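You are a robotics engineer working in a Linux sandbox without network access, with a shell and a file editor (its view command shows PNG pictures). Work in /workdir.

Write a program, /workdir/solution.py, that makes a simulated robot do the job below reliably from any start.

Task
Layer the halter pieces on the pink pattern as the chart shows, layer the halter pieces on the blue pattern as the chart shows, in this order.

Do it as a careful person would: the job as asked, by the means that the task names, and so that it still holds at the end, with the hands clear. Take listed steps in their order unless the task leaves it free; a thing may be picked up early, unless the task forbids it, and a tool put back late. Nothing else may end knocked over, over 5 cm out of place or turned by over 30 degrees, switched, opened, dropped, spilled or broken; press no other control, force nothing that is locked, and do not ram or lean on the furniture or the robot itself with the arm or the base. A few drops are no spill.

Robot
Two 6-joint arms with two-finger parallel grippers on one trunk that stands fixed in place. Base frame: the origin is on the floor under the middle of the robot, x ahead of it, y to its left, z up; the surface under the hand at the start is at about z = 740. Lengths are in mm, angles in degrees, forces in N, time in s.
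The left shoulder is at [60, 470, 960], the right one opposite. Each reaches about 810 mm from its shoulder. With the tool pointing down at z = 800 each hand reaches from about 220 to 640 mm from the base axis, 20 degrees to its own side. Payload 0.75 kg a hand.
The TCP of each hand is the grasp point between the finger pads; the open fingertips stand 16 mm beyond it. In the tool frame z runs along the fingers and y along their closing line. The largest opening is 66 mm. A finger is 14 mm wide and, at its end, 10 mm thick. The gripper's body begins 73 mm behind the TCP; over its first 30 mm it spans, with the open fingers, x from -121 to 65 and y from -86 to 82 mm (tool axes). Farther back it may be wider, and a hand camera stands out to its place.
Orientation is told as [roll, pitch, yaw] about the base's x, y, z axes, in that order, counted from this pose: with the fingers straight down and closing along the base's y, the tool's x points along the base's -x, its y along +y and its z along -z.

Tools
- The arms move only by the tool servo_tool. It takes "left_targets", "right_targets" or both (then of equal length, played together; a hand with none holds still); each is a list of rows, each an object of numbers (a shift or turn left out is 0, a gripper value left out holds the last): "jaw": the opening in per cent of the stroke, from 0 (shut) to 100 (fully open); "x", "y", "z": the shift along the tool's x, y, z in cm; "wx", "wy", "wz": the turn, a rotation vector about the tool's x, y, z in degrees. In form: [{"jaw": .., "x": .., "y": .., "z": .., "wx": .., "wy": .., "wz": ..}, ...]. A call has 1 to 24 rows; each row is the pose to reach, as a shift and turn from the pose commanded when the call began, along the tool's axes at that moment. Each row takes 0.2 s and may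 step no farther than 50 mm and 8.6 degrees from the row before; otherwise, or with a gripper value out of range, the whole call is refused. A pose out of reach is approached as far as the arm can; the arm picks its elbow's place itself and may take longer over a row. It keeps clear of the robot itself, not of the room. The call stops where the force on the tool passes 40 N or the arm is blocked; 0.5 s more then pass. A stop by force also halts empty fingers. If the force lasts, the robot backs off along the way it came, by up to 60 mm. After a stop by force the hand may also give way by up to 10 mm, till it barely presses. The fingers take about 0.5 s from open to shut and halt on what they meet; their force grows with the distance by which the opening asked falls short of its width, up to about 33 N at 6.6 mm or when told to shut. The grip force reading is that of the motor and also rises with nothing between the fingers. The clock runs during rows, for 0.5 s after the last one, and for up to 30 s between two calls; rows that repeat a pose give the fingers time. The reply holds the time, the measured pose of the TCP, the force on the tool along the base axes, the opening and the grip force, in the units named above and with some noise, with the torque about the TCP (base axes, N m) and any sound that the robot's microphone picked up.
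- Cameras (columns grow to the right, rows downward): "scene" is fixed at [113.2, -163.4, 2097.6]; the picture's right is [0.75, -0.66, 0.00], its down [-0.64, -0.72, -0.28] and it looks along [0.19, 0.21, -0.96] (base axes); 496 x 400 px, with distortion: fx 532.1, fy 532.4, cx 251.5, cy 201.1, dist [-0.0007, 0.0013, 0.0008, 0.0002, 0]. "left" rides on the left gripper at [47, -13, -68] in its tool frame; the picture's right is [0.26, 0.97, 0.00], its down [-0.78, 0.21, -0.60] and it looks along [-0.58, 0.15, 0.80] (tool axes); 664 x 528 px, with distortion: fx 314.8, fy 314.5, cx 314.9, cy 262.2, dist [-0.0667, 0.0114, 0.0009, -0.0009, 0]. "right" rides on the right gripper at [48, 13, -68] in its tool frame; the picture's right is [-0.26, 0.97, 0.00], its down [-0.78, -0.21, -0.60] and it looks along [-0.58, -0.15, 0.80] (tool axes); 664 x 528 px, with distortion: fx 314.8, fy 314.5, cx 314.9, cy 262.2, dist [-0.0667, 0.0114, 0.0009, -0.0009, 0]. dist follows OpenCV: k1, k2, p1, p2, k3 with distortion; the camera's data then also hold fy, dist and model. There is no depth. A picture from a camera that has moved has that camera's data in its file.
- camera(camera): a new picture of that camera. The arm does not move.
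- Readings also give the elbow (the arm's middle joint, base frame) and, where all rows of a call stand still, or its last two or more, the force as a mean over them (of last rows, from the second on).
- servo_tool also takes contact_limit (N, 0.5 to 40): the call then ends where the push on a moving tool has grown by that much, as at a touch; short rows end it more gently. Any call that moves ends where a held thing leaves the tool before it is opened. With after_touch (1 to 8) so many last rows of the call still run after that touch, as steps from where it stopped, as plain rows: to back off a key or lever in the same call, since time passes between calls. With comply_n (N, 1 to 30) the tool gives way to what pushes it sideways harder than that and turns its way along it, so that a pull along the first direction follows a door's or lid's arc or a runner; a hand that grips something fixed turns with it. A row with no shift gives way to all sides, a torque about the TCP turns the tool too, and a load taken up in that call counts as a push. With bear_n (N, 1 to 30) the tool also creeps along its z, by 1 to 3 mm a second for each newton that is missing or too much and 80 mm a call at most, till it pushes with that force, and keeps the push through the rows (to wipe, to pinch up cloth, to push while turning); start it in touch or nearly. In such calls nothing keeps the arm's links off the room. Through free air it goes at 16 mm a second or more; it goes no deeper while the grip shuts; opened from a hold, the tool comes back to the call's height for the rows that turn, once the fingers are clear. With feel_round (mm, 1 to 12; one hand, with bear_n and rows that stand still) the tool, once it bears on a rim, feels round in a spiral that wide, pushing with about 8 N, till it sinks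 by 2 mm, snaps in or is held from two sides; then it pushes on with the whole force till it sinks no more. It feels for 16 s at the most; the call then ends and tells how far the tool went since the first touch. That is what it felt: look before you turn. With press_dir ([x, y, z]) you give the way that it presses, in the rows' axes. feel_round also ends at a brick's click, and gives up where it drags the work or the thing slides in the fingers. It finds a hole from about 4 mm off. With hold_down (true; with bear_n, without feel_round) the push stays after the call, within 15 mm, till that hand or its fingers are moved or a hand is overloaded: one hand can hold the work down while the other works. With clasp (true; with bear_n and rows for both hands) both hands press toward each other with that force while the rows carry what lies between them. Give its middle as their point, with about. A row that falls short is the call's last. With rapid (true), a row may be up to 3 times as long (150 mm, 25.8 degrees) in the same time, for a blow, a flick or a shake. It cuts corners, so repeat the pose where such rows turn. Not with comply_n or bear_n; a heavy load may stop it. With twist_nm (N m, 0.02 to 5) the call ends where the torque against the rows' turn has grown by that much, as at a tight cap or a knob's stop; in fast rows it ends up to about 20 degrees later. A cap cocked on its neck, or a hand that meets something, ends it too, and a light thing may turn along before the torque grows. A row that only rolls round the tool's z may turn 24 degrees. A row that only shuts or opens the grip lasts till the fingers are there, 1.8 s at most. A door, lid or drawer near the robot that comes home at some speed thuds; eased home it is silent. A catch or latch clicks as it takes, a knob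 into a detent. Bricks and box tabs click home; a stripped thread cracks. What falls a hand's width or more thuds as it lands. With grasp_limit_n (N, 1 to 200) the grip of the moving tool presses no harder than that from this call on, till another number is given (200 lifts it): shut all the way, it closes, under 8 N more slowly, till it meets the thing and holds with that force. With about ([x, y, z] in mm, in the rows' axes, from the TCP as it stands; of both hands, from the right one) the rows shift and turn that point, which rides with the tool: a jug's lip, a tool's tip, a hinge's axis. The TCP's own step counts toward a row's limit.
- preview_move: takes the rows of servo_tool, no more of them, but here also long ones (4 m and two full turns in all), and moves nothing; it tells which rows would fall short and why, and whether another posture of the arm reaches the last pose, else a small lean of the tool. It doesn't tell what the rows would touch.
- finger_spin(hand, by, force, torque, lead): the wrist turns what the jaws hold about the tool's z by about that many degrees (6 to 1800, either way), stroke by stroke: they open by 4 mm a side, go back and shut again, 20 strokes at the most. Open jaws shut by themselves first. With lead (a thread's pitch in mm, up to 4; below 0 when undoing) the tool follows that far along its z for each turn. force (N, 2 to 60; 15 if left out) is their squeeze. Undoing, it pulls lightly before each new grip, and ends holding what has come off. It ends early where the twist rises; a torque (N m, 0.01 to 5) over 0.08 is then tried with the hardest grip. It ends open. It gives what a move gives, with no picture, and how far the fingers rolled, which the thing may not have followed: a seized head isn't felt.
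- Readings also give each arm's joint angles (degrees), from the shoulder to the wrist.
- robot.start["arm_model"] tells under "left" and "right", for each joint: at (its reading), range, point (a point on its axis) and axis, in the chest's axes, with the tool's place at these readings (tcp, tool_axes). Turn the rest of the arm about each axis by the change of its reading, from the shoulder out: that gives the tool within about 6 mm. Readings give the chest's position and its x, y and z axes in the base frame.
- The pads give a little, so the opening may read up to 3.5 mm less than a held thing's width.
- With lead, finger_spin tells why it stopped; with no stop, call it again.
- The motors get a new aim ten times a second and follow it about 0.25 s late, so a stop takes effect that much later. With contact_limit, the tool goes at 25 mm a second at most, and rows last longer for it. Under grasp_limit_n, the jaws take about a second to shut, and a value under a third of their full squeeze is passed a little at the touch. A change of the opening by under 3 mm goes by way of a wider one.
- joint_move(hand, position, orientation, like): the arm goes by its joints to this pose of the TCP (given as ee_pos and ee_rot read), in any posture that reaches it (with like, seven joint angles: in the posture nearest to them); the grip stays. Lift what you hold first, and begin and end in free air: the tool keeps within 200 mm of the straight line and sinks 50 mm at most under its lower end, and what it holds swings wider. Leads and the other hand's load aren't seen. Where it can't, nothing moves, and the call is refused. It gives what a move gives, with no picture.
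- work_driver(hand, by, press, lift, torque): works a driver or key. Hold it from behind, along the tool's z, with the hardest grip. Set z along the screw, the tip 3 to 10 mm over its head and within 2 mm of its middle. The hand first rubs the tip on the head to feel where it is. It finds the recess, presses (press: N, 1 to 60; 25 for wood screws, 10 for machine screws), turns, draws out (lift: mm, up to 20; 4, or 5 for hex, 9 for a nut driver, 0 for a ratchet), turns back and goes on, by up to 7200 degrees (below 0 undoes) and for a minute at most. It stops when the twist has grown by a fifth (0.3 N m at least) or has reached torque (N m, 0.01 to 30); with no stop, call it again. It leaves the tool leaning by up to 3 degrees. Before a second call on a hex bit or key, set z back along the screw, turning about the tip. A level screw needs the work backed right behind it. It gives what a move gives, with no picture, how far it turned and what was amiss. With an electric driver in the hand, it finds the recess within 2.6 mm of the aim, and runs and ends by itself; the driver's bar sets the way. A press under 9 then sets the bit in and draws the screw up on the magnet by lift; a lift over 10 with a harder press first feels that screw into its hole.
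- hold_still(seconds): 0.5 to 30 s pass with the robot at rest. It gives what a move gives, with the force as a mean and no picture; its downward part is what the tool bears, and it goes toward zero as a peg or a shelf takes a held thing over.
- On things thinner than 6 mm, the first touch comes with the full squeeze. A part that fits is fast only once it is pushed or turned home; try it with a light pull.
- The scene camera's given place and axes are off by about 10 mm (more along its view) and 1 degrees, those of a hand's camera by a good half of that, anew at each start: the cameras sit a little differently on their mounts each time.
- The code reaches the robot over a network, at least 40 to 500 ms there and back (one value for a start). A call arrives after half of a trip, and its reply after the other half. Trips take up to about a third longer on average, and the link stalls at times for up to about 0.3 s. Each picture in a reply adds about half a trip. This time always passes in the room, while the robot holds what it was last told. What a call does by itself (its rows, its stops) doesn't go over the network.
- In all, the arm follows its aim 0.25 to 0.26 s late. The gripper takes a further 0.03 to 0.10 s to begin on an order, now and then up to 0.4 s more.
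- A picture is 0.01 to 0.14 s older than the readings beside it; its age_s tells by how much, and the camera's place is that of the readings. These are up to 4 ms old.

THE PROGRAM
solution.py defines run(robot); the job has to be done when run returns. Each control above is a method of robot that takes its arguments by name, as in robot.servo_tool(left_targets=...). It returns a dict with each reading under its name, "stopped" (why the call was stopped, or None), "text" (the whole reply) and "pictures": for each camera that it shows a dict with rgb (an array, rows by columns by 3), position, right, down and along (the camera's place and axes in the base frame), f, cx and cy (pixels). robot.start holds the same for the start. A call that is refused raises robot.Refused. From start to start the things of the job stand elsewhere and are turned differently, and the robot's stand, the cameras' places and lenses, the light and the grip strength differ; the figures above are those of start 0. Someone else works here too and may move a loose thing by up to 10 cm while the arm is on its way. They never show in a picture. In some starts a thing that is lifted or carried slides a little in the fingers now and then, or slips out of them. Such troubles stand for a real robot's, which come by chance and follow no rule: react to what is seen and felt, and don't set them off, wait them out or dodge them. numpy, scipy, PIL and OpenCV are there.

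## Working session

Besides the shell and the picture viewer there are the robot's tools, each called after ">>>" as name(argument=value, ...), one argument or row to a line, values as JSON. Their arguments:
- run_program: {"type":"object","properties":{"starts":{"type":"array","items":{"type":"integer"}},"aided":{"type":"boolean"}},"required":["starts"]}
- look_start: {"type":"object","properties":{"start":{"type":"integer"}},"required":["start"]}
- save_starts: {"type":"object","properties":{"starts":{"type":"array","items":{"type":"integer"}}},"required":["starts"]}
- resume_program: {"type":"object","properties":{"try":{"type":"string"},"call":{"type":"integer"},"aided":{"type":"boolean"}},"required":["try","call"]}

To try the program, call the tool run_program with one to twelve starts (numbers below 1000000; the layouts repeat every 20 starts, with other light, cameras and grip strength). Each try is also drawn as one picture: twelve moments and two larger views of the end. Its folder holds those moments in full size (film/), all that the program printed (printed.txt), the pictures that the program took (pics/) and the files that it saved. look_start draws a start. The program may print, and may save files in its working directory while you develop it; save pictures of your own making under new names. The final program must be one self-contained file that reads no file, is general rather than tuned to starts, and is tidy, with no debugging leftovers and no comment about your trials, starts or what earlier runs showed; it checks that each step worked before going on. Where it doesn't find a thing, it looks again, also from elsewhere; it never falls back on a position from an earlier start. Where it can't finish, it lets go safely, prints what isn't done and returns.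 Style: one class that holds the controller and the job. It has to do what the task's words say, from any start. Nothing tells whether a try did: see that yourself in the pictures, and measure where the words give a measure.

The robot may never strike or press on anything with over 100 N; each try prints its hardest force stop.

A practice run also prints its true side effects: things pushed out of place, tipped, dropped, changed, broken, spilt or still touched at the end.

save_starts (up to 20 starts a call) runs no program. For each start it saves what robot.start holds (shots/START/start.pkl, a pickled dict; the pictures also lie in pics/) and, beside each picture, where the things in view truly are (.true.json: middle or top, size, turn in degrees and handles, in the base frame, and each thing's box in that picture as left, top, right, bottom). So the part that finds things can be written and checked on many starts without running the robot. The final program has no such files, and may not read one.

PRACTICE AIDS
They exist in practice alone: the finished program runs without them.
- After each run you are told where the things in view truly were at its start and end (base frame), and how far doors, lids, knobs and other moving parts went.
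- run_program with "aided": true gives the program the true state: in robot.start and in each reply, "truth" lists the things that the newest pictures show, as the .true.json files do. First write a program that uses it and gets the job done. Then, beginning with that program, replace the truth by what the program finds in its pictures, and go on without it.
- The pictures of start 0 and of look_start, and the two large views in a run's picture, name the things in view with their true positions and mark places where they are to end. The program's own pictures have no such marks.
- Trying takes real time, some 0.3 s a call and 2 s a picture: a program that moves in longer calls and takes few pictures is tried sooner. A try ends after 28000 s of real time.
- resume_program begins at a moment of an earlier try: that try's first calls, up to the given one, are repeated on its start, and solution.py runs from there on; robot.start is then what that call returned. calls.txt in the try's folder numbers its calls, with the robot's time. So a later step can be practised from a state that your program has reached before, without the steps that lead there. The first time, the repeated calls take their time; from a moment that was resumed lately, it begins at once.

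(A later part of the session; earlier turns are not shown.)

```bash
cd /workdir; cat dev/p2.py; cat dev/dbg.py
```

```text
    # ---------------------------------------------------------------- seeing

    def view_of(self, arm, picture, place, axes):
        """A picture with its camera's pose and its tones."""
        rgb, mat = picture["rgb"].astype(np.float32), self.mat_mask(picture["rgb"])
        if mat.sum() > 3000:
            arm.mat = np.median(rgb[mat], axis=0)
        red, green, blue = cv2.split(np.log((cv2.GaussianBlur(rgb, (0, 0), 0.7) + 5) / (arm.mat + 5)).astype(np.float32))
        ripple = np.abs(red + green - cv2.GaussianBlur(red + green, (0, 0), 4)) / 2
        speckle = cv2.medianBlur(np.minimum(ripple * 2000, 60).astype(np.uint8), 15).astype(np.float32) / 2000
        return SimpleNamespace(arm=arm, picture=picture, place=place, axes=axes, opening=arm.jaw,
                               tones=cv2.merge([red - green, blue - green, green, speckle]))

    @staticmethod
    def pixels_of(view, points):
        """Where points lie in a view, and whether they are in it and clear of the fingers."""
        arm, pixels = view.arm, project(view.picture, view.place, view.axes, points)
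        clear = ((pixels > 2) & (pixels < np.array(view.tones.shape[1::-1]) - 3)).all(-1)
        sight = unit((points - view.place) @ view.axes @ arm.mount_axes.T)
        for side in ([1, 1, 1], [1, -1, 1]):
            edges = (FINGER_EDGES + [0, view.opening / 2, 0]) * side + TIP - arm.mount - arm.expected[21:]
            walls = unit(np.cross(edges[:, 0], edges[:, 1]))
            walls *= np.sign(walls @ edges.mean((0, 1)))[:, None]
            clear &= (sight @ walls.T).min(-1) < -0.025
        return pixels, clear

    def from_above(self, view):
        """The tone that a view shows in each cell of the plan, and how steeply it sees the cell."""
        points = raised(self.cells, MAT_Z + 2)
        pixels, clear = self.pixels_of(view, points)
        tones = sample(cv2.GaussianBlur(view.tones, (0, 0), 1.5), pixels)
        distance = np.linalg.norm((tones[..., None, :] - list(TONES.values())) / TONE_SPREAD, axis=-1)
        return distance.argmin(-1), clear * unit(view.place - points)[..., 2]

    def draw_plan(self, view, anew=True):
        """Enters a view where it is the steepest; anew, also wherever it is steep enough."""
        tones, worth = self.from_above(view)
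        better = worth > np.clip(self.plan_worth, 0.45, 0.72 if anew else 1.0)
        self.plan[better], self.plan_worth[better] = tones[better], worth[better]

    def shows(self, *tones):
        return np.isin(self.plan, [list(TONES).index(tone) for tone in tones])

    def things(self, kind):
        """The things of a kind in the plan, with their middles and their main faces."""
        whole = cv2.contourArea(OUTLINE.astype(np.float32)) * (SIZES[kind] / PLAN_CELL) ** 2
        labels = ndimage.label(ndimage.binary_opening(self.shows(*FACES[kind]), iterations=2))[0]
        ground, found = self.shows("mat", "plain", *PATTERNS), []
        for label in np.nonzero(np.bincount(labels.ravel())[1:] > 0.25 * whole)[0] + 1:
            blob = ndimage.binary_fill_holes(labels == label)
            ring = ndimage.binary_dilation(blob, iterations=8) & ~ndimage.binary_dilation(blob, iterations=3)
            if blob.sum() < 1.7 * whole and ground[ring].mean() > 0.5:
                face = max(FACES[kind], key=lambda tone: self.shows(tone)[blob].sum())
                found.append(SimpleNamespace(kind=kind, face=face, blob=blob, middle=self.cells[blob].mean(0),
                                             share=blob.sum() / whole))
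        return found

    def loose(self, kind):
        """The things of a kind that are not yet part of a stack, the most complete first."""
        taken = [stack.pose[:2] for stack in self.stacks.values() if kind in LAYERS[:stack.layers]]
        free = [thing for thing in self.things(kind) if all(np.linalg.norm(thing.middle - at) > 60 for at in taken)]
        return sorted(free, key=lambda thing: abs(np.log(thing.share)))

    def fit_outline(self, view, face, size, pose, height, spans=(8, 4, 2.5, 2, 2), part=(CENTROID, np.inf)):
        """Draws an outline onto the edges of a face's colour near it, using the part within a radius of a point.

        height gives the heights of points of the rim. Returns the pose, the share of the visible rim that fits,
        and the share of it that has the face's colour just inside.
        """
        points, normals = rim(OUTLINE * size, 150)
        used = np.linalg.norm(points - part[0], axis=1) < part[1]
        points, normals, pose = points[used], normals[used], np.array(pose, float)
        for span in spans:
            at, out, t = placed(points, pose), turned(normals, pose[2]), np.arange(-span - 2, span + 2.01, 0.25)
            probes = raised(at[:, None] + t[:, None] * out[:, None], np.reshape(height(at, out), (-1, 1)))
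            pixels, clear = self.pixels_of(view, probes)
            tones = (sample(view.tones, pixels)[..., :3] - TONES[face][:3]) / (1.6 * TONE_SPREAD[:3])
            likeness = np.exp(-0.5 * (tones ** 2).sum(-1))
            change = np.linalg.norm((tones[:, 12:-4] - tones[:, 4:-12]) * [1, 1, 2], axis=2)
            score = np.sqrt(change) * likeness[:, :-16] * np.clip(1.3 - likeness[:, 16:] / (likeness[:, :-16] + 0.01), 0, 1)
            near = score > 0.6 * score.max(1, keepdims=True)
            miss = t[8:-8][(change * near).argmax(1)]
            visible, strength = clear.all(1), np.clip(score.max(1) / 0.3, 0, 1)
            weight = visible * strength / (1 + (2 * miss / span) ** 2) ** 2
            lever = at - pose[:2]
            jacobian = np.column_stack([out, lever[:, 0] * out[:, 1] - lever[:, 1] * out[:, 0]])
            pose += np.linalg.solve(jacobian.T * weight @ jacobian + np.diag([0.1, 0.1, 300]), jacobian.T * weight @ miss)
        count = max(visible.sum(), len(points) / 2)
        return SimpleNamespace(pose=pose, fit=np.exp(-0.5 * (miss[visible & (strength > 0.5)] / 1.2) ** 2).sum() / count,
                               filled=(likeness[visible, 0] > 0.2).sum() / count)

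    @staticmethod
    def rim_height(view):
        """Where its side faces the camera, a pattern's colour ends at the mat."""
        return lambda at, out: np.where(((view.place[:2] - at) * out).sum(1) > 0, MAT_Z + 1, PATTERN_Z)

    def rough_poses(self, thing):
        """Three poses, one for each corner as the apex, that put the most of a thing's border on its outline."""
        points, normals = rim(OUTLINE * SIZES[thing.kind], 60)
        shifts = thing.middle + np.stack(np.meshgrid(*[np.arange(-42, 43, 3.0)] * 2), -1).reshape(-1, 2)
        shape, found = ndimage.gaussian_filter(thing.blob.astype(np.float32), 1.5), []
        for angle in np.radians(np.arange(0, 360, 5)):
            probes = shifts[:, None] + turned(np.vstack([points - 4 * normals, points + 4 * normals]), angle)
            values = sample(shape, ((probes - PLAN_CORNER) / PLAN_CELL)[..., ::-1])
            scores = values[:, :60].sum(1) - 1.5 * values[:, 60:].sum(1)
            found.append(np.r_[shifts[scores.argmax()], angle, scores.max()])
        found = np.roll(found, 12 - np.argmax(found, axis=0)[3], axis=0).reshape(3, 24, 4)
        return found[range(3), found[..., 3].argmax(1), :3]

    def fit_thing(self, view, thing, heading, z=MAT_Z + CLOTH_THICKNESS):
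        """Gives a thing its pose. Its three corners are much alike; the one toward heading is the likeliest apex."""
        size, height = SIZES[thing.kind], self.rim_height(view) if thing.kind in PATTERNS else lambda *_: z
        fits = [self.fit_outline(view, thing.face, size, pose, height) for pose in self.rough_poses(thing)]
        best = max(fits, key=lambda found: found.fit + 0.06 * np.cos(found.pose[2] - heading))
        thing.pose, thing.fit = np.r_[best.pose[:2], wrap(best.pose[2])], best.fit
        return thing

    def flap(self, piece):
        """The corner of a piece that lies folded over on top of it, if any. On the gold it shows the other face."""
        spots = placed(TIPS[:, None] + np.arange(70)[:, None] * unit(CENTROID - TIPS[:, None]), piece.pose)
        inside = sample(piece.blob.astype(np.float32), ((spots - PLAN_CORNER) / PLAN_CELL)[..., ::-1]) > 0.5
        missing = (inside.cumsum(1) == 0).sum(1)
        if piece.kind == "gold":
            reverse = ndimage.binary_opening(piece.blob & self.shows(*set(FACES["gold"]) - {piece.face}))
            folded = reverse.sum() * PLAN_CELL ** 2 > 60
        else:
            folded = piece.kind != "cup" and piece.corners[0].fit < 0.5
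        return missing.argmax() if folded and piece.fit < 0.7 and missing.max() > 20 else None

    def fit_held(self, view, face, stack, guess, lift):
        """Fits a piece that lies on a stack but for its apex, which is held up by lift."""
        border, normals = rim(OUTLINE * SIZES[stack.colour], 60)

        def height(at, _):
            beyond = ((within(at, stack.pose)[:, None] - border) * normals).sum(2).max(1)
            station = np.linalg.norm(at - placed(APEX, guess), axis=1)
            lying = np.interp(beyond, [5, 35], [self.top_of(stack), MAT_Z]) + CLOTH_THICKNESS
            return lying + lift * np.clip(1 - station / 70, 0, 1) ** 2

        return self.fit_outline(view, face, 1.0, guess, height, (12, 6, 3, 2, 2), (-APEX, 123 if lift < 15 else 107))

    def find_corners(self, view, face, pose, z):
        """Fits each of the three corners of a piece near a pose by itself; None if there is no such piece."""
        span = np.arange(-125.0, 126)
        cells = placed(CENTROID, pose) + np.stack(np.meshgrid(span, span, indexing="ij"), -1)
        pixels, clear = self.pixels_of(view, raised(cells, z))
        colours = np.array(list(TONES.values()))[:, :3]
        distance = np.linalg.norm((sample(view.tones, pixels)[..., None, :3] - colours) / TONE_SPREAD[:3], axis=-1)
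        labels = ndimage.label(ndimage.binary_opening(clear & (distance.argmin(-1) == list(TONES).index(face))))[0]
        cloth = cells[labels == np.bincount(labels[85:-85, 85:-85].ravel(), minlength=2)[1:].argmax() + 1]
        if len(cloth) < 3000:
            return None
        corners = []
        for tip, corner in zip(TIPS, CORNERS):
            reach = within(cloth, joined(pose, corner))[:, 0]
            end = cloth[reach > reach.max() - 2].mean(0) + turned([2, 0], pose[2] + corner[2])
            guesses = [np.r_[end - turned(tip, heading), heading] for heading in pose[2] + np.radians([0, 18, -18])]
            found = max((self.fit_outline(view, face, 1.0, guess, lambda *_: z, (6, 4, 2.5, 2), (tip, 50))
                         for guess in guesses), key=lambda fitted: fitted.fit)
            corners.append(SimpleNamespace(pose=found.pose if found.fit > 0.5 else guesses[0], fit=found.fit))
        return corners

    @staticmethod
    def top_of(stack):
        return PATTERN_Z + CLOTH_THICKNESS * stack.layers if stack else MAT_Z

    def look_at(self, arm, point, yaw=0.0):
        """A view with the point just below the open fingertips, entered in the plan."""
        self.park(self.other(arm))
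        sight = arm.mount - TIP + 250 * unit(TIP + [14, 0, 0] - arm.mount)
        yaw, pitch, place = self.wound(arm, point, yaw), np.radians(10), raised(point, 910)
        for _ in range(4):
            place = (place + raised(point, MAT_Z) - self.leaned(arm, place, yaw, pitch) @ sight) / 2
        self.cross(arm, np.r_[place, yaw, pitch], jaw=STROKE, rest=2)
        view = self.look(arm)
        self.draw_plan(view)
        return view

    def wound(self, arm, point, yaw):
        """The same yaw, wound to where the wrist can reach it."""
        bearing = self.outward(arm, point)[1]
        return bearing + np.clip(wrap(yaw - bearing), -WRIST_TURN, WRIST_TURN)

    def nearest_arm(self, *points):
        return min(self.arms.values(), key=lambda arm: max(self.outward(arm, point)[0] for point in points))

    def locate(self, kind, near, heading=0.0, arm=None):
        """Looks closely at the thing of a kind that was last seen near a point, and follows it if it has moved."""
        for attempt in range(4):
            view = self.look_at(arm or self.nearest_arm(near), near, yaw=[0.0, 0.0, 0.6, -0.6][attempt])
            found = [thing for thing in self.loose(kind) if np.linalg.norm(thing.middle - near) < 140]
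            if not found:
                continue
            thing = min(found, key=lambda thing: np.linalg.norm(thing.middle - near))
            centred, near = np.linalg.norm(thing.middle - near) < 25, thing.middle
            self.fit_thing(view, thing, heading)
            if centred and (thing.fit > 0.6 or attempt > 1):
                rumpled = thing.fit < 0.7 and SIZES[kind] == 1
                z = self.top_of(self.stack_under(near)) + CLOTH_THICKNESS
                thing.corners = rumpled and self.find_corners(view, thing.face, thing.pose, z) or [thing] * 3
                return thing
        raise GiveUp(f"the {kind} piece is not where it was")

    # ---------------------------------------------------------------- getting ready

    def prepare(self, arm):
        """Finds the fingertips in the hand's picture, and the arm's errors from three views of the grid."""
        x, y, turn = 380.0, 210.0 * arm.side, -arm.side * np.radians(70)
        self.travel(arm, [x, y, 900], rest=2)
        picture = self.robot.camera(camera=arm.name)["pictures"][arm.name]
        self.find_fingertips(arm, picture, STROKE)
        self.register(arm, picture, arm.q)
        for stop in ([x, y, 835, turn], [x + 40, y - 70 * arm.side, 850, turn / 3.5, np.radians(-15)]):
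            self.travel(arm, stop, rest=2)
            self.look(arm)

    def join_frames(self, view):
        """Both arms must count the grid's lines alike: shifts an arm's frame to where its view agrees with the plan."""
        tones, worth = self.from_above(view)
        both, arm = (worth > 0.65) & (self.plan_worth > 0.65), view.arm
        shifts = [GRID * [i, k] for i in (0, -1, 1) for k in (0, -1, 1)]
        shift = max(shifts, key=lambda way: (np.roll(tones, np.rint(way / PLAN_CELL).astype(int), (0, 1)) == self.plan)[both].sum())
        arm.errors[15:17] += shift
        arm.expected[15:17] += shift
        arm.sightings = [(q, place + raised(shift, 0), axes) for q, place, axes in arm.sightings]
        view.place = view.place + raised(shift, 0)

    def survey(self, first=False):
        """Draws the plan afresh from views of both hands."""
        self.plan_worth[:] = 0
        for arm in self.arms.values():
            self.park(self.other(arm))
            if first:
                self.prepare(arm)
            for count, (x, y) in enumerate(((250, 30), (430, 130), (430, 330), (250, 430), (250, 230))):
                self.cross(arm, [x, y * arm.side, 930, 0, np.radians(8)], jaw=STROKE, rest=2)
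                view = self.look(arm)
                if first and count == 0:
                    self.join_frames(view)
                self.draw_plan(view, anew=False)
            if len(arm.sightings) < 3:
                raise GiveUp(f"the {arm.name} hand's camera finds no grid on the mat")



# ======== development layer
import pickle, time, traceback
np.set_printoptions(precision=1, suppress=True, linewidth=170)
_log = open('log.txt', 'w')
def log(*a): _log.write(' '.join(str(x) for x in a) + '\n'); _log.flush()
PAL = np.array([[60,120,60],[0,215,255],[0,128,128],[255,255,255],[150,190,240],[40,40,40],[200,100,255],[255,150,60],[128,0,128]], np.uint8)
class Spy:
    def __init__(s, robot): s.r = robot; s.start = robot.start; s.truth = robot.start.get('truth'); s.Refused = robot.Refused
    def camera(s, **k):
        r = s.r.camera(**k); s.truth = r.get('truth'); return r
    def __getattr__(s, n): return getattr(s.r, n)
deg = lambda a: round(float(np.degrees(a)), 1)
LIMIT = 1300; KEEP_ON = False; CHOICES = {}
class Dbg(HalterJob):
    n = 0; cur = None; lands = 0
    def t(s): return int(s.state['time_s'])
    def keep(s, view, tag, **more):
        s.n += 1; cv2.imwrite(f'x_{s.n:03d}_{tag}_{view.arm.name}.png', view.picture['rgb'][:, :, ::-1])
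        pic = {k: v for k, v in view.picture.items() if k != 'rgb'}
        pickle.dump(dict(pic=pic, place=view.place, axes=view.axes, hand=view.arm.name, shift=view.arm.expected[21:], truth=s.robot.truth, stacks={k: vars(v).copy() for k, v in s.stacks.items()}, **more), open(f'x_{s.n:03d}_{tag}_{view.arm.name}.pkl', 'wb'))
    def plan_pic(s, tag): s.n += 1; cv2.imwrite(f'p_{s.n:03d}_{tag}.png', PAL[s.plan][::-1, ::-1]); np.save(f'p_{s.n:03d}_{tag}.npy', s.plan.astype(np.int8))
    def true(s, name, near):
        ts = [x for x in s.robot.truth or [] if name in x['name']]
        return min(ts, key=lambda x: np.linalg.norm(np.array(x['centre'][:2]) - near)) if ts else None
    def send(s, arm, poses, **o):
        r = super().send(arm, poses, **o)
        if 'out of reach' in s.state['text']: log('  SHORT', s.state['text'].split('out of reach')[1].split('\n')[0][35:200])
        if r: log('  STOP', arm.name, s.t(), r[:130], s.tip_pose(arm)[0])
        return r
    def grip(s, arm, opening, **o):
        super().grip(arm, opening, **o); s.gs = getattr(s, 'gs', 0) + bool(s.state['stopped'])
        if s.state['stopped'] and 'passed its limit at 40' not in s.state['stopped']: log('  GRIPSTOP', s.state['stopped'][:120])
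    def survey(s, first=False):
        super().survey(first); s.plan_pic('survey')
        log('survey', s.t(), [len(a.sightings) for a in s.arms.values()], [a.expected[15:17] for a in s.arms.values()], ' '.join(f"{k[:4]}{len(s.loose(k))}" for k in SIZES))
    def look_at(s, *a, **k): s.cur = super().look_at(*a, **k); return s.cur
    def locate(s, kind, near, heading=0.0, arm=None):
        n0 = s.t()
        if n0 > LIMIT: raise TimeoutError
        try: t = super().locate(kind, near, heading, arm)
        finally: s.keep(s.cur, 'see' + kind)
        log(f' see {t.face} {s.cur.arm.name[0]} {t.pose[:2]} {deg(t.pose[2])} fit {t.fit:.2f} top {(s.true(kind, t.middle) or {}).get('top_z', 0):.0f} t{n0} pic {s.n}'); return t
    def pinch(s, arm, thing, *a, **k):
        s.gs = 0; s.lands = 0; s.closes = []
        try: h = super().pinch(arm, thing, *a, **k)
        except GiveUp: log('  nopinch', *s.closes, s.state[arm.name + '_opening']); raise
        log(f"  pinch {arm.name[0]} {h.at[:1] - APEX[0]*SIZES[thing.kind]} h {h.height:.1f} pitch {deg(h.pitch)} skew {deg(wrap(h.skew, np.pi))} o {s.state[arm.name + '_opening']} lands {s.lands} stops {s.gs}", *s.closes); return h
    def close_on(s, arm, point, axes, *a):
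        super().close_on(arm, point, axes, *a); s.closes.append(f"{(s.tip_pose(arm)[0][:2] - point) @ axes[:2, 0]:+.1f}/{s.state[arm.name + '_opening']}")
    def land(s, *a): s.lands += 1; super().land(*a)
    def next_tow(s, piece, stack):
        t = super().next_tow(piece, stack); s.plan_pic('lane'); tr = t.track
        log('  tow', 'home' if t.home else 'flip' if t.flip else 'shift', t.arm.name[0], 'corner', t.corner, 'facing', t.facing, 'bend', deg(tr[-1][2] - tr[0][2]), 'cost', round(t.cost), 'to', t.result[:2], deg(wrap(t.result[2]))); return t
    def choice(s, name, value):
        if not hasattr(s, 'rng'): s.rng = np.random.default_rng(int(s.robot.start['pictures']['left']['rgb'].sum()))
        vs = CHOICES.get(name, [value]); v = vs[s.rng.integers(len(vs))]; len(vs) > 1 and log('  choice', name, v); return v
    def look_down(s, arm, thing, corner, floor):
        try: return super().look_down(arm, thing, corner, floor)
        finally:
            f = s.last; tip = SIZES[thing.kind] * TIPS[corner]; s.keep(s.lastview, 'there'); d = within(placed(tip, f.pose), joined(thing.corners[corner].pose, CORNERS[corner])) - SIZES[thing.kind] * APEX
            if np.linalg.norm(d) > 3 or f.fit < 0.8: log(f"  there {d} f {f.fit:.2f} {f.filled:.2f}")
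    def unwind(s, arm): log('  UNWIND'); super().unwind(arm)
    def unroll(s, piece, corner): log('  UNROLL', corner); super().unroll(piece, corner)
    def fit_held(s, view, face, stack, guess, lift):
        f = super().fit_held(view, face, stack, guess, lift)
        a, g = within([placed(AXLE, f.pose), placed([70, 0], f.pose)], stack.pose); text = f"{a[0] + 45:.0f}/{a[1]:+.1f}/{g[1]:+.0f} f{f.fit*100:.0f},{f.filled*100:.0f}"
        if view is not s.hv: s.keep(view, 'held' + face, guess=guess, lift=lift, face=face, colour=stack.colour); s.trail.append(text); s.hv, s.hf = view, f.fit
        elif f.fit > s.hf: s.trail[-1] = text + '*'
        return f
    hv = None
    def steer(s, *a):
        s.trail = []
        try: return super().steer(*a)
        finally: log('  steer', ' | '.join(s.trail))
    def find_stack(s, view, stack):
        p = stack.pose.copy(); s.keep(view, 'stack'); super().find_stack(view, stack); s.rimfit = s.last.fit
        if np.linalg.norm(p[:2] - stack.pose[:2]) > 1.5 or abs(p[2] - stack.pose[2]) > 0.015: log('  stack moved', stack.pose[:2] - p[:2], deg(stack.pose[2] - p[2]), f'{s.rimfit:.2f}')
    def fit_outline(s, view, face, size, *a, **k):
        s.last = super().fit_outline(view, face, size, *a, **k); s.lastview = view
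        if face == 'cup' and len(a) > 3: s.keep(view, 'heldcup', z=a[1](0, 0), goal=a[0]); log(f"  cupheld {within(s.last.pose[:2], a[0])} {deg(s.last.pose[2] - a[0][2])} f {s.last.fit:.2f} {s.last.filled:.2f}")
        return s.last
    def tr(s, kind, stack):
        t = s.true(kind, stack.pose[:2]); p = s.true(stack.colour, stack.pose[:2])
        return f"true {np.array(t['centre'][:2]) - p['centre'][:2] + [17, 0]} top {'/'.join(str(round((s.true(k, stack.pose[:2]) or {}).get('top_z', 0))) for k in LAYERS[:LAYERS.index(kind) + 1])}" if t and p else ''
    def find_corners(s, view, face, pose, z):
        c = super().find_corners(view, face, pose, z)
        pts = None if c is None else (np.array([placed(t, k.pose) for t, k in zip(TIPS, c)]) - placed(TIPS, pose)).round().astype(int).tolist()
        if not s.truing: log('  corners', pts, c and [round(float(k.fit), 2) for k in c]); return c
        whole = max(s.fit_outline(view, face, 1.0, k.pose, lambda *_: z).fit for k in c) if c else 0
        log(f"LIES {s.st.colour} {face}", pts, f"f whole {whole:.2f} {c and min(k.fit for k in c) or 0:.2f} ptp {c and deg(np.ptp([wrap(k.pose[2] - c[0].pose[2]) for k in c]))} rim {s.rimfit:.2f} {s.tr(s.kind, s.st)} pic {s.n}"); return c
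    truing = False
    def stroke(s, point, way, floor):
        log('  stroke', within(point, s.st.pose), way); ok = super().stroke(point, way, floor); ok or log('  no stroke'); return ok
    def true_up(s, kind, stack):
        s.kind, s.st, s.truing = kind, stack, True; ok = super().true_up(kind, stack); s.truing = False; log('RESULT', stack.colour, kind, ok, s.t()); return ok or KEEP_ON
    def cup_sits(s, stack):
        ok = super().cup_sits(stack); f = s.last
        log(f"RESULT {stack.colour} cup {ok} {within(f.pose[:2], s.cup_place(stack))} {deg(f.pose[2] - stack.pose[2])} f {f.fit:.2f} {s.tr('cup', stack)} t{s.t()}"); return ok or KEEP_ON
    def free_hands(s):
        e = traceback.format_exc()
        if 'GiveUp' in e or 'Dropped' in e: log('TROUBLE', e.strip().split('\n')[-1][-170:])
        super().free_hands()
def run(robot):
    try: Dbg(Spy(robot)).run()
    except Exception: log(traceback.format_exc()[-900:])
```

```bash
cd /workdir; sed -n 1,330p dev/p1.py
```

```text
"""Layers the halter pieces on the pink pattern and then on the blue one.

Lengths are in mm and angles in radians. A hand's pose is the middle between its fingertips with the tool's
axes. Places are told in the frame of the cutting mat's grid, which lies close to the robot's base frame.
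"""
import itertools
from types import SimpleNamespace

import cv2
import numpy as np
from scipy import ndimage
from scipy.spatial.transform import Rotation

HANDS = ("left", "right")
PATTERNS = ("pink", "blue")
LAYERS = ("gold", "mesh", "lining", "cup")
JOINTS = [0, 1, 3, 4, 5, 6]
UP = np.array([0.0, 0.0, 1.0])
DOWNWARD = np.diag([-1.0, 1.0, -1.0])
STROKE = 66.0
TIP = np.array([3.8, 0.0, 16.0])
WRIST, REACH = 216.0, 583.0  # from the fingertips to the wrist, and from there to the shoulder at most
LINK = 304.0  # the length of the upper arm, and of the forearm
WRIST_TURN = np.radians(168)
STANCES = np.radians(sorted(itertools.product((0, 8, -8, 16, -16), range(24, -40, -6)),
                            key=lambda stance: 1.3 * abs(stance[0]) + abs(stance[1])))
FRICTION = np.radians([[-0.15, -1.4, -0.4, -0.17, -0.35, -0.25], [0.15, 0.95, 0.4, 0.17, 0.35, 0.25]])

# Silhouette of a fingertip, from the middle of its end: pairs of points along three edges.
FINGER_EDGES = np.array([[[3.5, 0, 0], [-3.5, 0, 0]], [[-5.4, 0.1, -1.2], [-15.4, 2.8, -30]],
                         [[11.2, 14.4, -30], [5.2, 2.4, -1.2]]])

MAT_Z = 749.0
CARRY_Z = 935.0
PARKING = np.array([330.0, 420.0, 960.0])
STAND_X, STAND_Z = 160.0, 818.0  # the front edge and the top of the robot's own stand
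STAND_Y = 295.0  # how far to the side a piece can lie on the stand, clear of the arms' feet
GRID = np.array([19.95, 19.96])

# Half of a cloth piece's outline, from the apex round to the middle of the base.
HALF_OUTLINE = np.array([[75, 0], [71.6, 5], [66.4, 10], [53.4, 20], [38.3, 30], [21.1, 40], [2.2, 50],
                         [-19.3, 60], [-31.7, 65], [-46.3, 70], [-54.6, 72], [-63, 73], [-64.8, 70],
                         [-67.1, 65], [-68.7, 60], [-70.8, 50], [-72.3, 40], [-74.1, 20], [-74.8, 0]])
OUTLINE = np.vstack([HALF_OUTLINE, HALF_OUTLINE[-2:0:-1] * [1, -1]])
APEX = np.array([75.0, 0.0])
CENTROID = np.array([-17.0, 0.0])
AXLE = np.array([-45.0, 0.0])  # the point of a dragged piece that doesn't slide sideways
CLOTH_THICKNESS = 1.4

# Poses within a piece that put the apex, the left corner or the right corner (index -1) in the apex's place.
CORNERS = np.array([[0.0, 0.0, 0.0], [-23.0, 9.5, 2.133], [-23.0, -9.5, -2.133]])
PATTERN_Z = MAT_Z + 4

# The hand's height and lean in a tow, and its lead over the piece's middle; the same when a piece is turned over.
TOW_HEIGHT, TOW_LEAN, TOW_LEAD = 42.0, np.radians(30), 50.0
FLIP_HEIGHT, FLIP_LEAN, FLIP_LEAD = 60.0, np.radians(20), 38.0
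TOW_LAG, TOW_SKEW = 0.5, np.radians(3.2)  # how far a piece towed by a base corner stays behind, and hangs askew
OVERSWING = 0.03  # the share of a tow's bend by which the piece turns too far
FLIP_GAIN = 19.0  # how far beyond its former base a turned piece comes to lie
FAIR_TOW = 150.0  # the cost up to which a tow needs no other one before it
LAY_HEIGHT = 9.0
PARALLAX = 1.8  # how much nearer a piece looks to the watching camera than it lies
FINGER_ROOM = APEX + [[x, y] for x in (-12, -2) for y in (-34, -24, 24, 34)]

# Logarithms of colours against the mat's: red less green, blue less green, green; and the speckle.
TONES = {"mat": (0.0, 0.0, 0.0, 0.02), "glitter": (0.39, -0.15, 0.3, 0.03), "plain": (0.41, -0.43, -0.04, 0.005),
         "mesh": (0.31, 0.09, 0.58, 0.003), "lining": (0.48, -0.04, 0.21, 0.004), "cup": (0.32, 0.12, -0.58, 0.01),
         "pink": (0.68, 0.26, 0.16, 0.004), "blue": (0.02, 0.35, 0.29, 0.004)}
TONE_SPREAD = np.array([0.06, 0.06, 0.3, 0.012])
FACES = {"gold": ("glitter", "plain"), "mesh": ("mesh",), "lining": ("lining",), "cup": ("cup",),
         "pink": ("pink",), "blue": ("blue",)}
SIZES = {"gold": 1.0, "mesh": 1.0, "lining": 1.0, "cup": 0.722, "pink": 1.067, "blue": 1.067}

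# The plan is a picture of the work area from above.
PLAN_CORNER, PLAN_CELL, PLAN_SHAPE = np.array([130.0, -700.0]), 2.0, (300, 700)


def rotation(vector):
    return Rotation.from_rotvec(vector).as_matrix()


def rotvec(matrix):
    return Rotation.from_matrix(matrix).as_rotvec()


def unit(v):
    return v / np.linalg.norm(v, axis=-1, keepdims=True)


def wrap(value, period=2 * np.pi):
    return (value + period / 2) % period - period / 2


def turned(points, angle):
    c, s = np.cos(angle), np.sin(angle)
    return np.asarray(points) @ np.array([[c, s], [-s, c]])


def placed(points, pose):
    return turned(points, pose[2]) + pose[:2]


def within(points, pose):
    return turned(np.asarray(points) - pose[:2], -pose[2])


def joined(pose, part):
    return np.r_[placed(part[:2], pose), pose[2] + part[2]]


def inverse(pose):
    return np.r_[-turned(pose[:2], -pose[2]), -pose[2]]


def along(points, poses):
    """Points of a piece in each of its poses."""
    cos, sin, (x, y) = np.cos(poses[:, 2:]), np.sin(poses[:, 2:]), points.T
    return np.stack([cos * x - sin * y, sin * x + cos * y], -1) + poses[:, None, :2]


def trailing(axles, headings):
    """The poses of a piece from the places of its axle."""
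    return np.column_stack([axles - AXLE[0] * np.column_stack([np.cos(headings), np.sin(headings)]), headings])


def slack(height):
    """How far a corner comes back toward the piece when it is lifted."""
    return np.interp(height, [10, 25, 50, 60, 80, 100], [0, 5, 21, 30, 48, 67])


def raised(points, z):
    points = np.asarray(points, float)
    return np.concatenate([points, np.broadcast_to(z, points.shape[:-1])[..., None]], -1)


def tool_axes(yaw, tilt=0.0):
    """Fingers down, turned about the vertical, then tilted about their closing line."""
    return rotation(UP * yaw) @ rotation([0, tilt, 0]) @ DOWNWARD


def camera_axes(picture):
    u, _, v = np.linalg.svd(np.column_stack([picture["right"], picture["down"], picture["along"]]))
    return u @ v


def project(picture, place, axes, points):
    """Pixels of points; those outside the lens's field fall far off the picture."""
    local = (points - place) @ axes
    depth = np.maximum(local[..., 2], 1e-3)
    x, y = local[..., 0] / depth, local[..., 1] / depth
    k1, k2, p1, p2, k3 = picture.get("dist", np.zeros(5))
    r2 = np.minimum(x * x + y * y, 4.0)
    radial = 1 + r2 * (k1 + r2 * (k2 + r2 * k3))
    u = picture["f"] * (x * radial + 2 * p1 * x * y + p2 * (r2 + 2 * x * x)) + picture["cx"]
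    v = picture.get("fy", picture["f"]) * (y * radial + p1 * (r2 + 2 * y * y) + 2 * p2 * x * y) + picture["cy"]
    return np.where((r2 < 4.0)[..., None], np.stack([u, v], -1), -1e3)


def rays(picture, pixels):
    lens = np.array([[picture["f"], 0, picture["cx"]], [0, picture.get("fy", picture["f"]), picture["cy"]], [0, 0, 1]])
    flat = cv2.undistortPointsIter(np.asarray(pixels, float).reshape(-1, 1, 2), lens,
                                   np.asarray(picture.get("dist", np.zeros(5)), float), None, None, (3, 20, 1e-9))
    return raised(flat.reshape(-1, 2), 1.0)


def sample(image, pixels):
    flat = pixels.reshape(pixels.shape[0], -1, 2).astype(np.float32)
    values = cv2.remap(image, flat[..., 0], flat[..., 1], cv2.INTER_LINEAR)
    return values.reshape(pixels.shape[:-1] + image.shape[2:])


def rim(outline, count):
    """Evenly spaced points on a closed outline, with their outward normals."""
    closed = np.vstack([outline, outline[:1]])
    run = np.r_[0, np.cumsum(np.linalg.norm(np.diff(closed, axis=0), axis=1))]
    at = (np.arange(count) + 0.5) * run[-1] / count
    side = np.searchsorted(run, at) - 1
    along = unit(closed[side + 1] - closed[side])
    return closed[side] + along * (at - run[side])[:, None], np.column_stack([along[:, 1], -along[:, 0]])


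TIPS = along(APEX[None], CORNERS)[:, 0]
BODY = np.vstack([rim(OUTLINE, 30)[0], rim((OUTLINE + CENTROID) / 2, 15)[0]])


class GiveUp(Exception):
    """A step cannot be done."""


class Dropped(GiveUp):
    """What was held has left the fingers."""


class HalterJob:
    def __init__(self, robot):
        self.robot = robot
        self.state = robot.start
        self.arms = {hand: self.describe_arm(hand) for hand in HANDS}
        self.grid_origin = None
        self.cells = PLAN_CORNER + PLAN_CELL * np.stack(np.indices(PLAN_SHAPE), -1)
        self.plan = np.full(PLAN_SHAPE, -1)
        self.plan_worth = np.zeros(PLAN_SHAPE)
        self.stacks = {}
        self.just_swept = False
        self.failed_grips = []

    # ---------------------------------------------------------------- kinematics

    def describe_arm(self, hand):
        model, chest = self.state["arm_model"][hand], np.array(self.state["chest position"])
        picture = self.state["pictures"][hand]
        tcp, axes = self.read_pose(hand)
        u, _, v = np.linalg.svd(np.array(model["tool_axes"]).T)
        arm = SimpleNamespace(
            name=hand, home=np.radians(model["at"])[JOINTS], limits=np.radians(model["range"] + np.array([2, -2]))[JOINTS],
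            points=np.array(model["point"])[JOINTS] + chest, pivots=unit(np.array(model["axis"])[JOINTS]),
            tcp=np.array(model["tcp"]) + chest, axes=u @ v, side=1.0 if hand == "left" else -1.0,
            mount=axes.T @ (picture["position"] - tcp), mount_axes=axes.T @ camera_axes(picture),
            errors=np.zeros(24), expected=np.zeros(24), sightings=[], tip=TIP.copy(),
            band=FRICTION.copy(), slide=np.full(6, 0.5),
            command=(tcp, axes), jaw=STROKE, turn=np.zeros(3), mat=np.array([86.0, 114.0, 100.0]), load=None)
        arm.q = arm.aim = arm.home
        return arm

    def read_pose(self, hand):
        turn = Rotation.from_euler("xyz", self.state[hand + "_ee_rot"], degrees=True).as_matrix()
        return np.array(self.state[hand + "_ee_pos"], float), turn @ DOWNWARD

    @staticmethod
    def chain(arm, q):
        """The TCP, the tool's axes, and the joints' axes and places, as the robot itself reckons them."""
        axes, shift, pivots, points = np.eye(3), np.zeros(3), np.empty((6, 3)), np.empty((6, 3))
        for i, turn in enumerate(rotation(arm.pivots * (q - arm.home)[:, None])):
            pivots[i], points[i] = axes @ arm.pivots[i], axes @ arm.points[i] + shift
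            axes = axes @ turn
            shift = points[i] - axes @ arm.points[i]
        return axes @ arm.tcp + shift, axes @ arm.axes, pivots, points

    def true_chain(self, arm, q):
        """The same with the arm's errors: joint offsets, sag, and the turn and shift of its foot."""
        tcp, _, pivots, points = self.chain(arm, q)
        load = np.cross(pivots, tcp - points)[:, 2] / 400
        tcp, axes, pivots, points = self.chain(arm, q + arm.errors[:6] + arm.errors[6:12] * load)
        turn, foot = rotation(arm.errors[12:15]), arm.points[1]
        shift = foot + arm.errors[15:18] - turn @ foot
        return turn @ tcp + shift, turn @ axes, pivots @ turn.T, points @ turn.T + shift, load

    def tip_pose(self, arm, q=None):
        tcp, axes = self.true_chain(arm, arm.q if q is None else q)[:2]
        return tcp + axes @ (arm.tip + arm.errors[21:] - arm.expected[21:]), axes

    def camera_pose(self, arm, q):
        tcp, axes = self.true_chain(arm, q)[:2]
        return tcp + axes @ (arm.mount + arm.errors[21:]), axes @ rotation(arm.errors[18:21]) @ arm.mount_axes

    def solve(self, arm, place, axes, seed, as_read=False):
        """Joint readings for a pose of the fingertips, or of the TCP as read; and how far they miss it."""
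        q, limits = seed.copy(), arm.limits + [[-np.inf, np.inf] if as_read else [0, 0]]
        beyond = limits + np.outer(np.arange(6) == 5, [-1.2, 1.2])  # at the last joint's stop the hand may stay askew
        for _ in range(40):
            at, now, pivots, points = (self.chain if as_read else self.true_chain)(arm, q)[:4]
            if not as_read:
                at = at + now @ (arm.tip + arm.errors[21:] - arm.expected[21:])
            miss = np.r_[place - at, 200 * rotvec(axes @ now.T)]
            if np.linalg.norm(miss) < 0.02:
                break
            jacobian = np.vstack([np.cross(pivots, at - points).T, 200 * pivots.T])
            step = np.linalg.solve(jacobian.T @ jacobian + 9 * np.eye(6), jacobian.T @ miss)
            q = np.clip(q + step / max(1, np.abs(step).max() / 0.4), *beyond.T)
        return np.clip(q, *limits.T), np.linalg.norm(miss)

    # ---------------------------------------------------------------- motion

    def note(self, reply):
        self.state = reply
        for arm in self.arms.values():
            seed = np.radians(reply[arm.name + "_joint angles"])[JOINTS]
            arm.q = self.solve(arm, *self.read_pose(arm.name), seed, as_read=True)[0]

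    @staticmethod
    def row(command, place, turn, jaw):
        tcp, axes = command
        values = np.r_[axes.T @ (place - tcp) / 10, np.degrees(rotvec(axes.T @ turn)), 100 * jaw / STROKE]
        return dict(zip(("x", "y", "z", "wx", "wy", "wz", "jaw"), values.tolist()))

    def send(self, arm, poses, **options):
        """Plays (TCP, axes, opening) rows as the robot reckons them; returns why it stopped, if it did."""
        rows, (tcp, axes) = [], arm.command
        for place, turn, jaw in poses:
            spin = rotvec(axes.T @ turn)
            parts = int(max(np.linalg.norm(place - tcp) / 48, np.linalg.norm(spin) / np.radians(8.3))) + 1
            rows += [(tcp + (place - tcp) * k / parts, axes @ rotation(spin * k / parts), jaw)
                     for k in range(1, parts + 1)]
            tcp, axes = place, turn
        for first in range(0, len(rows), 24):
            part = rows[first:first + 24]
            targets = [self.row(arm.command, *pose) for pose in part]
            self.note(self.robot.servo_tool(**{arm.name + "_targets": targets}, **options))
            arm.command, arm.jaw = part[-1][:2], part[-1][2]
            stopped = self.state["stopped"] or ("out of reach" in self.state["text"] and "the pose is out of reach")
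            if stopped:
                self.start_afresh(arm)
                return stopped
        return None

    def start_afresh(self, arm):
        """After a stop the robot takes the measured pose for the commanded one."""
        arm.command, arm.aim, arm.slide = self.read_pose(arm.name), arm.q, np.full(6, 0.5)

    def led(self, arm):
        """The pose to command: each joint's aim is led by its friction, toward the way it last moved."""
        return self.chain(arm, arm.aim + arm.band[0] + arm.slide * (arm.band[1] - arm.band[0]))[:2]

    @staticmethod
    def learn_friction(arm):
        short = arm.aim - arm.q
        share = np.where(arm.slide == 1, [[0.4], [1]], np.where(arm.slide == 0, [[1], [0.4]], 0.4))
        band = np.clip(arm.band + share * short, -0.07, 0.07)
        width = np.clip(band[1] - band[0], 0.4 * np.ptp(FRICTION, axis=0), 3 * np.ptp(FRICTION, axis=0))
        held = band[0] + arm.slide * (band[1] - band[0])
        arm.band = np.array([held - arm.slide * width, held + (1 - arm.slide) * width])

    def follow(self, arm, poses, jaw=None, rest=1, touching=False, **options):
        """Runs the fingertips through poses, a row each."""
        aims, rows = [arm.aim], []
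        for place, axes in poses:
            q, miss = self.solve(arm, place, axes, aims[-1])
            if miss > 3:
                raise GiveUp(f"the {arm.name} hand cannot reach {np.round(place)}")
            aims.append(q)
```

```bash
cd /workdir; sed -n 330,590p dev/p1.py
```

```text
            aims.append(q)
        for q in aims[1:]:
            arm.slide = np.clip(arm.slide + 3 * (q - arm.aim) / (arm.band[1] - arm.band[0]), 0, 1)
            arm.aim = q
            rows.append((*self.led(arm), arm.jaw if jaw is None else jaw))
        stopped = self.send(arm, rows + rows[-1:] * rest, **options)
        if rest and not touching and not stopped:
            self.learn_friction(arm)
        return stopped

    @staticmethod
    def line(start, end, step=35.0, turn=0.12):
        spin = rotvec(start[1].T @ end[1])
        count = int(max(np.linalg.norm(end[0] - start[0]) / step, np.linalg.norm(spin) / turn)) + 1
        return [(start[0] + (end[0] - start[0]) * k / count, start[1] @ rotation(spin * k / count))
                for k in range(1, count + 1)]

    def aimed(self, arm):
        return self.tip_pose(arm, arm.aim)

    def move(self, arm, place, axes=None, step=35.0, **options):
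        start = self.aimed(arm)
        end = np.asarray(place, float), start[1] if axes is None else axes
        return self.follow(arm, self.line(start, end, step), **options)

    def nudge(self, arm, way):
        """A short step of the aim, with the joints' friction overcome at once. Returns where the fingertips get to."""
        place, axes = self.aimed(arm)
        step = self.solve(arm, place + way, axes, arm.aim)[0] - arm.aim
        arm.slide = np.where(np.abs(step) > 0.05 * np.abs(step).max(), step > 0, arm.slide).astype(float)
        arm.aim = arm.aim + step
        stopped = self.send(arm, [(*self.led(arm), arm.jaw)])
        if stopped:
            raise GiveUp(f"the {arm.name} hand was stopped: {stopped[:90]}")
        return self.tip_pose(arm)[0]

    def settle(self, arm, near=0.8, tries=4):
        """Urges on each joint that friction holds short of its aim."""
        for _ in range(tries):
            if np.linalg.norm(self.tip_pose(arm)[0] - self.aimed(arm)[0]) < near:
                break
            short = arm.aim - arm.q
            arm.slide = np.where(np.abs(short) > np.radians(0.07), short > 0, arm.slide).astype(float)
            self.send(arm, [(*self.led(arm), arm.jaw)] * 2)
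            self.learn_friction(arm)

    @staticmethod
    def outward(arm, point):
        """The distance and the bearing of a point from an arm's shoulder, seen from above."""
        x, y = np.asarray(point)[:2] - arm.points[1, :2]
        return np.hypot(x, y), np.arctan2(y, x)

    def leaned(self, arm, place, yaw=0.0, pitch=0.0, roll=0.0):
        """The tool's axes, leaned as far as the reach demands, or the other way as far as keeps the wrist bent."""
        axes = rotation([roll, 0, 0]) @ tool_axes(yaw, pitch)
        hinge = np.cross(UP, unit((arm.points[1] - place) * [1, 1, 0]))
        for _ in range(55):
            wrist = place - WRIST * axes[:, 2] - arm.points[1]
            stretch, radial = np.linalg.norm(wrist), unit(wrist[:2])
            forearm = np.arcsin(wrist[2] / stretch) - np.arccos(min(stretch, REACH) / (2 * LINK))
            if stretch < REACH and forearm - np.arctan2(axes[2, 2], axes[:2, 2] @ radial) > np.radians(7):
                return axes
            axes = rotation(hinge * np.radians(1 if stretch >= REACH else -1)) @ axes
        raise GiveUp(f"the {arm.name} hand cannot reach {np.round(place)}")

    def travel(self, arm, *stops, step=30.0, **options):
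        """Goes through stops of (x, y, z, yaw, pitch, roll); angles left out are 0."""
        way = np.r_[self.aimed(arm)[0], arm.turn][None]
        for stop in stops:
            stop = np.r_[stop, np.zeros(6 - len(stop))]
            count = int(max(np.linalg.norm((stop - way[-1])[:3]) / step, np.abs(stop - way[-1])[3:].max() / 0.12)) + 1
            way = np.vstack([way, np.linspace(way[-1], stop, count + 1)[1:]])
        for _ in range(2):
            stopped = self.follow(arm, [(row[:3], self.leaned(arm, row[:3], *row[3:])) for row in way[1:]], **options)
            reached = np.linalg.norm(way[:-1, :3] - self.tip_pose(arm)[0], axis=1).argmin() if stopped else -1
            arm.turn, way = way[reached, 3:], way[reached:]
            if arm.load and self.state[arm.name + "_opening"] < 0.6:
                raise Dropped(f"the {arm.load} piece slipped from the fingers")
            if not stopped:
                return
        raise GiveUp(f"the {arm.name} hand was stopped: {stopped[:90]}")

    def cross(self, arm, stop, **options):
        """Rises first, and goes to a stop over everything on the table."""
        place = self.aimed(arm)[0]
        rise = [np.r_[max(place[0], STAND_X + 60), place[1], 860, arm.turn]] if place[2] < 850 else []
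        self.travel(arm, *rise, stop, **options)

    def park(self, arm):
        if np.linalg.norm(self.aimed(arm)[0] - PARKING * [1, arm.side, 1]) > 5:
            self.cross(arm, PARKING * [1, arm.side, 1], step=45, rest=0)

    def unwind(self, arm):
        """Takes an arm that finds no straight way out of its posture to its parking place by the joints."""
        place = PARKING * [1, arm.side, 1]
        self.note(self.robot.joint_move(hand=arm.name, position=place.tolist(), orientation=[0, 0, 0],
                                        like=[0, 0, 0, 90, 0, 90, 0]))
        self.start_afresh(arm)
        arm.turn = np.zeros(3)
        if not self.state["stopped"]:
            arm.command = place, DOWNWARD

    def other(self, arm):
        return self.arms[HANDS[arm.side > 0]]

    def grip(self, arm, opening, **options):
        self.note(self.robot.servo_tool(**{arm.name + "_targets": [{"jaw": 100 * opening / STROKE}]}, **options))
        arm.jaw = opening
        if self.state["stopped"]:
            self.start_afresh(arm)

    # ---------------------------------------------------------------- calibration

    def look(self, arm):
        """A picture from a hand at rest, with the camera's true pose; the mat's grid refines the arm's errors."""
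        picture = self.robot.camera(camera=arm.name)["pictures"][arm.name]
        axes = camera_axes(picture) @ arm.mount_axes.T
        q = self.solve(arm, picture["position"] - axes @ arm.mount, axes, arm.q, as_read=True)[0]
        arm.q = q
        return self.register(arm, picture, q)

    def register(self, arm, picture, q):
        place, axes = self.camera_pose(arm, q)
        found = self.fit_grid(picture, place, axes, sure=len(arm.sightings) >= 3)
        if found is not None:
            axes, height, node = found
            if self.grid_origin is None:
                self.grid_origin = place[:2] + node
            place = np.r_[place[:2] + wrap(self.grid_origin - place[:2] - node, GRID), MAT_Z + height]
            arm.sightings.append((q, place, axes))
            self.calibrate(arm)
        return self.view_of(arm, picture, place, axes)

    def calibrate(self, arm):
        spread = np.r_[np.radians([0.6, 0.5, 0.5, 3, 3, 3]), np.radians([0.4] * 6), np.radians([0.3] * 3), [6, 6, 3],
                       np.radians([0.4] * 3), [1.5] * 3]
        scale = np.r_[[1 / 0.3] * 3, [1 / np.radians(0.06)] * 3]
        for _ in range(3):
            normal, pull = np.diag(spread ** -2.0), (arm.expected - arm.errors) / spread ** 2
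            for q, place, axes in arm.sightings[:6] + arm.sightings[6:][-24:]:
                _, tool, pivots, points, load = self.true_chain(arm, q)
                at, now = self.camera_pose(arm, q)
                joints = np.vstack([np.cross(pivots, at - points).T, pivots.T])
                foot = np.vstack([np.cross(np.eye(3), at - points[1]).T, np.eye(3)])
                zero = np.zeros((3, 3))
                jacobian = np.hstack([joints, joints * load, foot, np.eye(6, 3), np.block([[zero, tool], [tool, zero]])])
                jacobian *= scale[:, None]
                miss = np.r_[place - at, rotvec(axes @ now.T)] * scale
                weight = 1 / np.sqrt(1 + miss @ miss / 50)
                normal += weight * jacobian.T @ jacobian
                pull += weight * jacobian.T @ miss
            arm.errors = arm.errors + np.linalg.solve(normal, pull)

    @staticmethod
    def mat_mask(rgb):
        red, green, blue = cv2.split(cv2.GaussianBlur(rgb.astype(np.float32), (0, 0), 1.5) + 4)
        return (green > 1.12 * red) & (green > 0.97 * blue) & (green > 35)

    def grid_lines(self, rgb):
        """Pixels on thin bright lines of the mat, with the lines' directions and strengths."""
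        mat = cv2.erode(self.mat_mask(rgb).astype(np.uint8), np.ones((7, 7), np.uint8)) > 0
        light = cv2.GaussianBlur(np.log(rgb.astype(np.float32).sum(2) + 30), (0, 0), 1.2)
        gx, gy = cv2.Sobel(light, -1, 1, 0) / 8, cv2.Sobel(light, -1, 0, 1) / 8
        xx, yy, xy = (cv2.Sobel(light, -1, *order) / 4 for order in ((2, 0), (0, 2), (1, 1)))
        a, b = (yy - xx) / 2, -xy
        strength = np.hypot(a, b) - (xx + yy) / 2
        across = np.arctan2(b, a) / 2
        offset = (gx * np.cos(across) + gy * np.sin(across)) / np.maximum(strength, 1e-6)
        ridge = mat & (xx + yy < 0) & (strength > 0.002)
        mean_a, mean_b, total = (cv2.GaussianBlur(v * strength * ridge, (0, 0), 2.5) for v in (a, b, np.hypot(a, b)))
        straight = np.hypot(mean_a, mean_b) / (total + 1e-12)
        v, u = np.nonzero(ridge & (np.abs(offset) < 0.6) & (straight > 0.7))
        best = np.argsort(-(strength * straight)[v, u])[:5000]
        v, u = v[best], u[best]
        pixels = np.column_stack([u + offset[v, u] * np.cos(across[v, u]), v + offset[v, u] * np.sin(across[v, u])])
        angle = np.arctan2(mean_b[v, u], mean_a[v, u]) / 2
        return pixels, np.column_stack([-np.sin(angle), np.cos(angle)]), strength[v, u]

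    def fit_grid(self, picture, place, axes, sure):
        """The camera's axes, its height and the way to a grid node under it, or None without a clear grid."""
        pixels, along, strength = self.grid_lines(picture["rgb"])
        if len(pixels) < 400:
            return None
        sight = unit(rays(picture, pixels))
        planes = unit(np.cross(sight, rays(picture, pixels + along)))
        near = (sight @ axes[2]) < -0.45
        if near.sum() < 400:
            return None
        sight, planes = sight[near], planes[near]
        trust = np.minimum(strength[near] / np.percentile(strength[near], 70), 1)
        each = np.arange(len(sight))

        # Each line's plane of sight holds one of the grid's two directions.
        askew = np.abs((planes @ axes.T)[:, :2]) / np.sqrt(np.maximum(1 - (sight @ axes.T)[:, :2] ** 2, 0.05))
        across = 1 - askew.argmin(1)
        trust = trust * (askew.min(1) < (0.15 if sure else 0.25))

        # Under the right turn and height the lines fall evenly spaced; their phase gives the node.
        span, few = np.radians([0] if sure else np.arange(-7.5, 8, 1.25)), np.nonzero(trust)[0][::1 if sure else 5]
        heights = place[2] - MAT_Z + np.arange(-6, 7) * (0.5 if sure else 2.0)
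        members, best = np.eye(2, dtype=np.float32)[across[few]] * trust[few, None].astype(np.float32), -1
        for turn in rotation(np.stack(np.meshgrid(span, span, span), -1).reshape(-1, 3)) @ axes:
            seen = sight[few] @ turn.T
            slope = seen[np.arange(len(few)), across[few]] / -seen[:, 2] / GRID[across[few]]
            phase = np.outer(2 * np.pi * heights, slope).astype(np.float32)
            sums = np.cos(phase) @ members + 1j * (np.sin(phase) @ members)
            score = np.abs(sums).sum(1)
            if score.max() > best:
                best, axes, height = score.max(), turn, heights[score.argmax()]
                node = np.angle(sums[score.argmax()]) / (2 * np.pi) * GRID

        for width in (4, 3, 2, 1.5, 1, 0.8, 0.8, 0.8):
            seen = sight @ axes.T
            hit = seen * (height / -seen[:, 2:])
            slant = np.eye(3)[across] + np.outer(hit[each, across] / height, UP)
            pixel = np.linalg.norm((slant @ axes)[:, :2], axis=1) * (hit @ axes[:, 2]) / picture["f"]
            miss = wrap(hit[each, across] - node[across], GRID[across]) / pixel
            jacobian = np.column_stack([np.cross(hit, slant), slant[:, 2], -np.eye(2)[across]]) / pixel[:, None]
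            weight = trust / (1 + (miss / width) ** 2) ** 2
            normal = jacobian.T * weight @ jacobian + 1e-3 * np.eye(6)
            step = -np.linalg.solve(normal, jacobian.T * weight @ miss)
            axes, height, node = rotation(step[:3]) @ axes, height + step[3], node + step[4:]
        doubt = np.sqrt(np.diag(np.linalg.inv(normal)))
        if trust[np.abs(miss) < 1].sum() < 0.6 * trust.sum() or doubt[3:].max() > 0.7:
            return None
        return axes, height, node

    def find_fingertips(self, arm, picture, opening):
        """Fits the fingertips' silhouettes, which tells how the camera sits on its mount; returns the fit's share."""
        steps = [np.linspace(0, 1, n)[:, None] for n in (6, 20, 20)]
        half = np.vstack([a + (b - a) * t for (a, b), t in zip(FINGER_EDGES, steps)]) + [0, opening / 2, 0]
        runs = np.vstack([np.tile(unit(b - a), (len(t), 1)) for (a, b), t in zip(FINGER_EDGES, steps)])
        points, runs = np.vstack([half, half * [1, -1, 1]]) + TIP, np.vstack([runs, runs * [-1, 1, -1]])

        def seen(shift, where=points):
            return project(picture, arm.mount + shift, arm.mount_axes, where)

        def normals_at(shift):
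            along = unit(seen(shift, points + runs) - seen(shift))
            return np.column_stack([-along[:, 1], along[:, 0]])

        light = cv2.GaussianBlur(picture["rgb"].max(2).astype(np.float32), (0, 0), 0.9)
        shifts = np.stack(np.meshgrid(*[np.arange(-20, 21, 1.33)] * 3), -1).reshape(-1, 1, 3)
        pixels, normals, level = seen(shifts), normals_at(np.zeros(3)), np.log(light + 15)
        contrast = sample(level, pixels + 3.5 * normals) - sample(level, pixels - 3.5 * normals)
        shift = shifts[np.argmax(np.clip(contrast, -0.4, 0.4).mean(1)), 0]
        for span in (5, 3, 2, 2):
            pixels, normals, t = seen(shift), normals_at(shift), np.arange(-span, span, 0.1)
            probe = pixels[:, None] + t[:, None] * normals[:, None]
            rise = sample(light, probe + 0.7 * normals[:, None]) - sample(light, probe - 0.7 * normals[:, None])
            miss = t[rise.argmax(1)]
            weight = np.clip(rise.max(1) / 10, 0, 1) / (1 + (2 * miss / span) ** 2) ** 2
            jacobian = np.column_stack([((seen(shift + d) - pixels) * normals).sum(1) for d in np.eye(3)])
            shift = shift + np.linalg.solve(jacobian.T * weight @ jacobian + np.eye(3), jacobian.T * weight @ miss)
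        arm.errors[21:] = arm.expected[21:] = shift
        return np.mean((np.abs(miss) < 1.2) & (rise.max(1) > 2))
```

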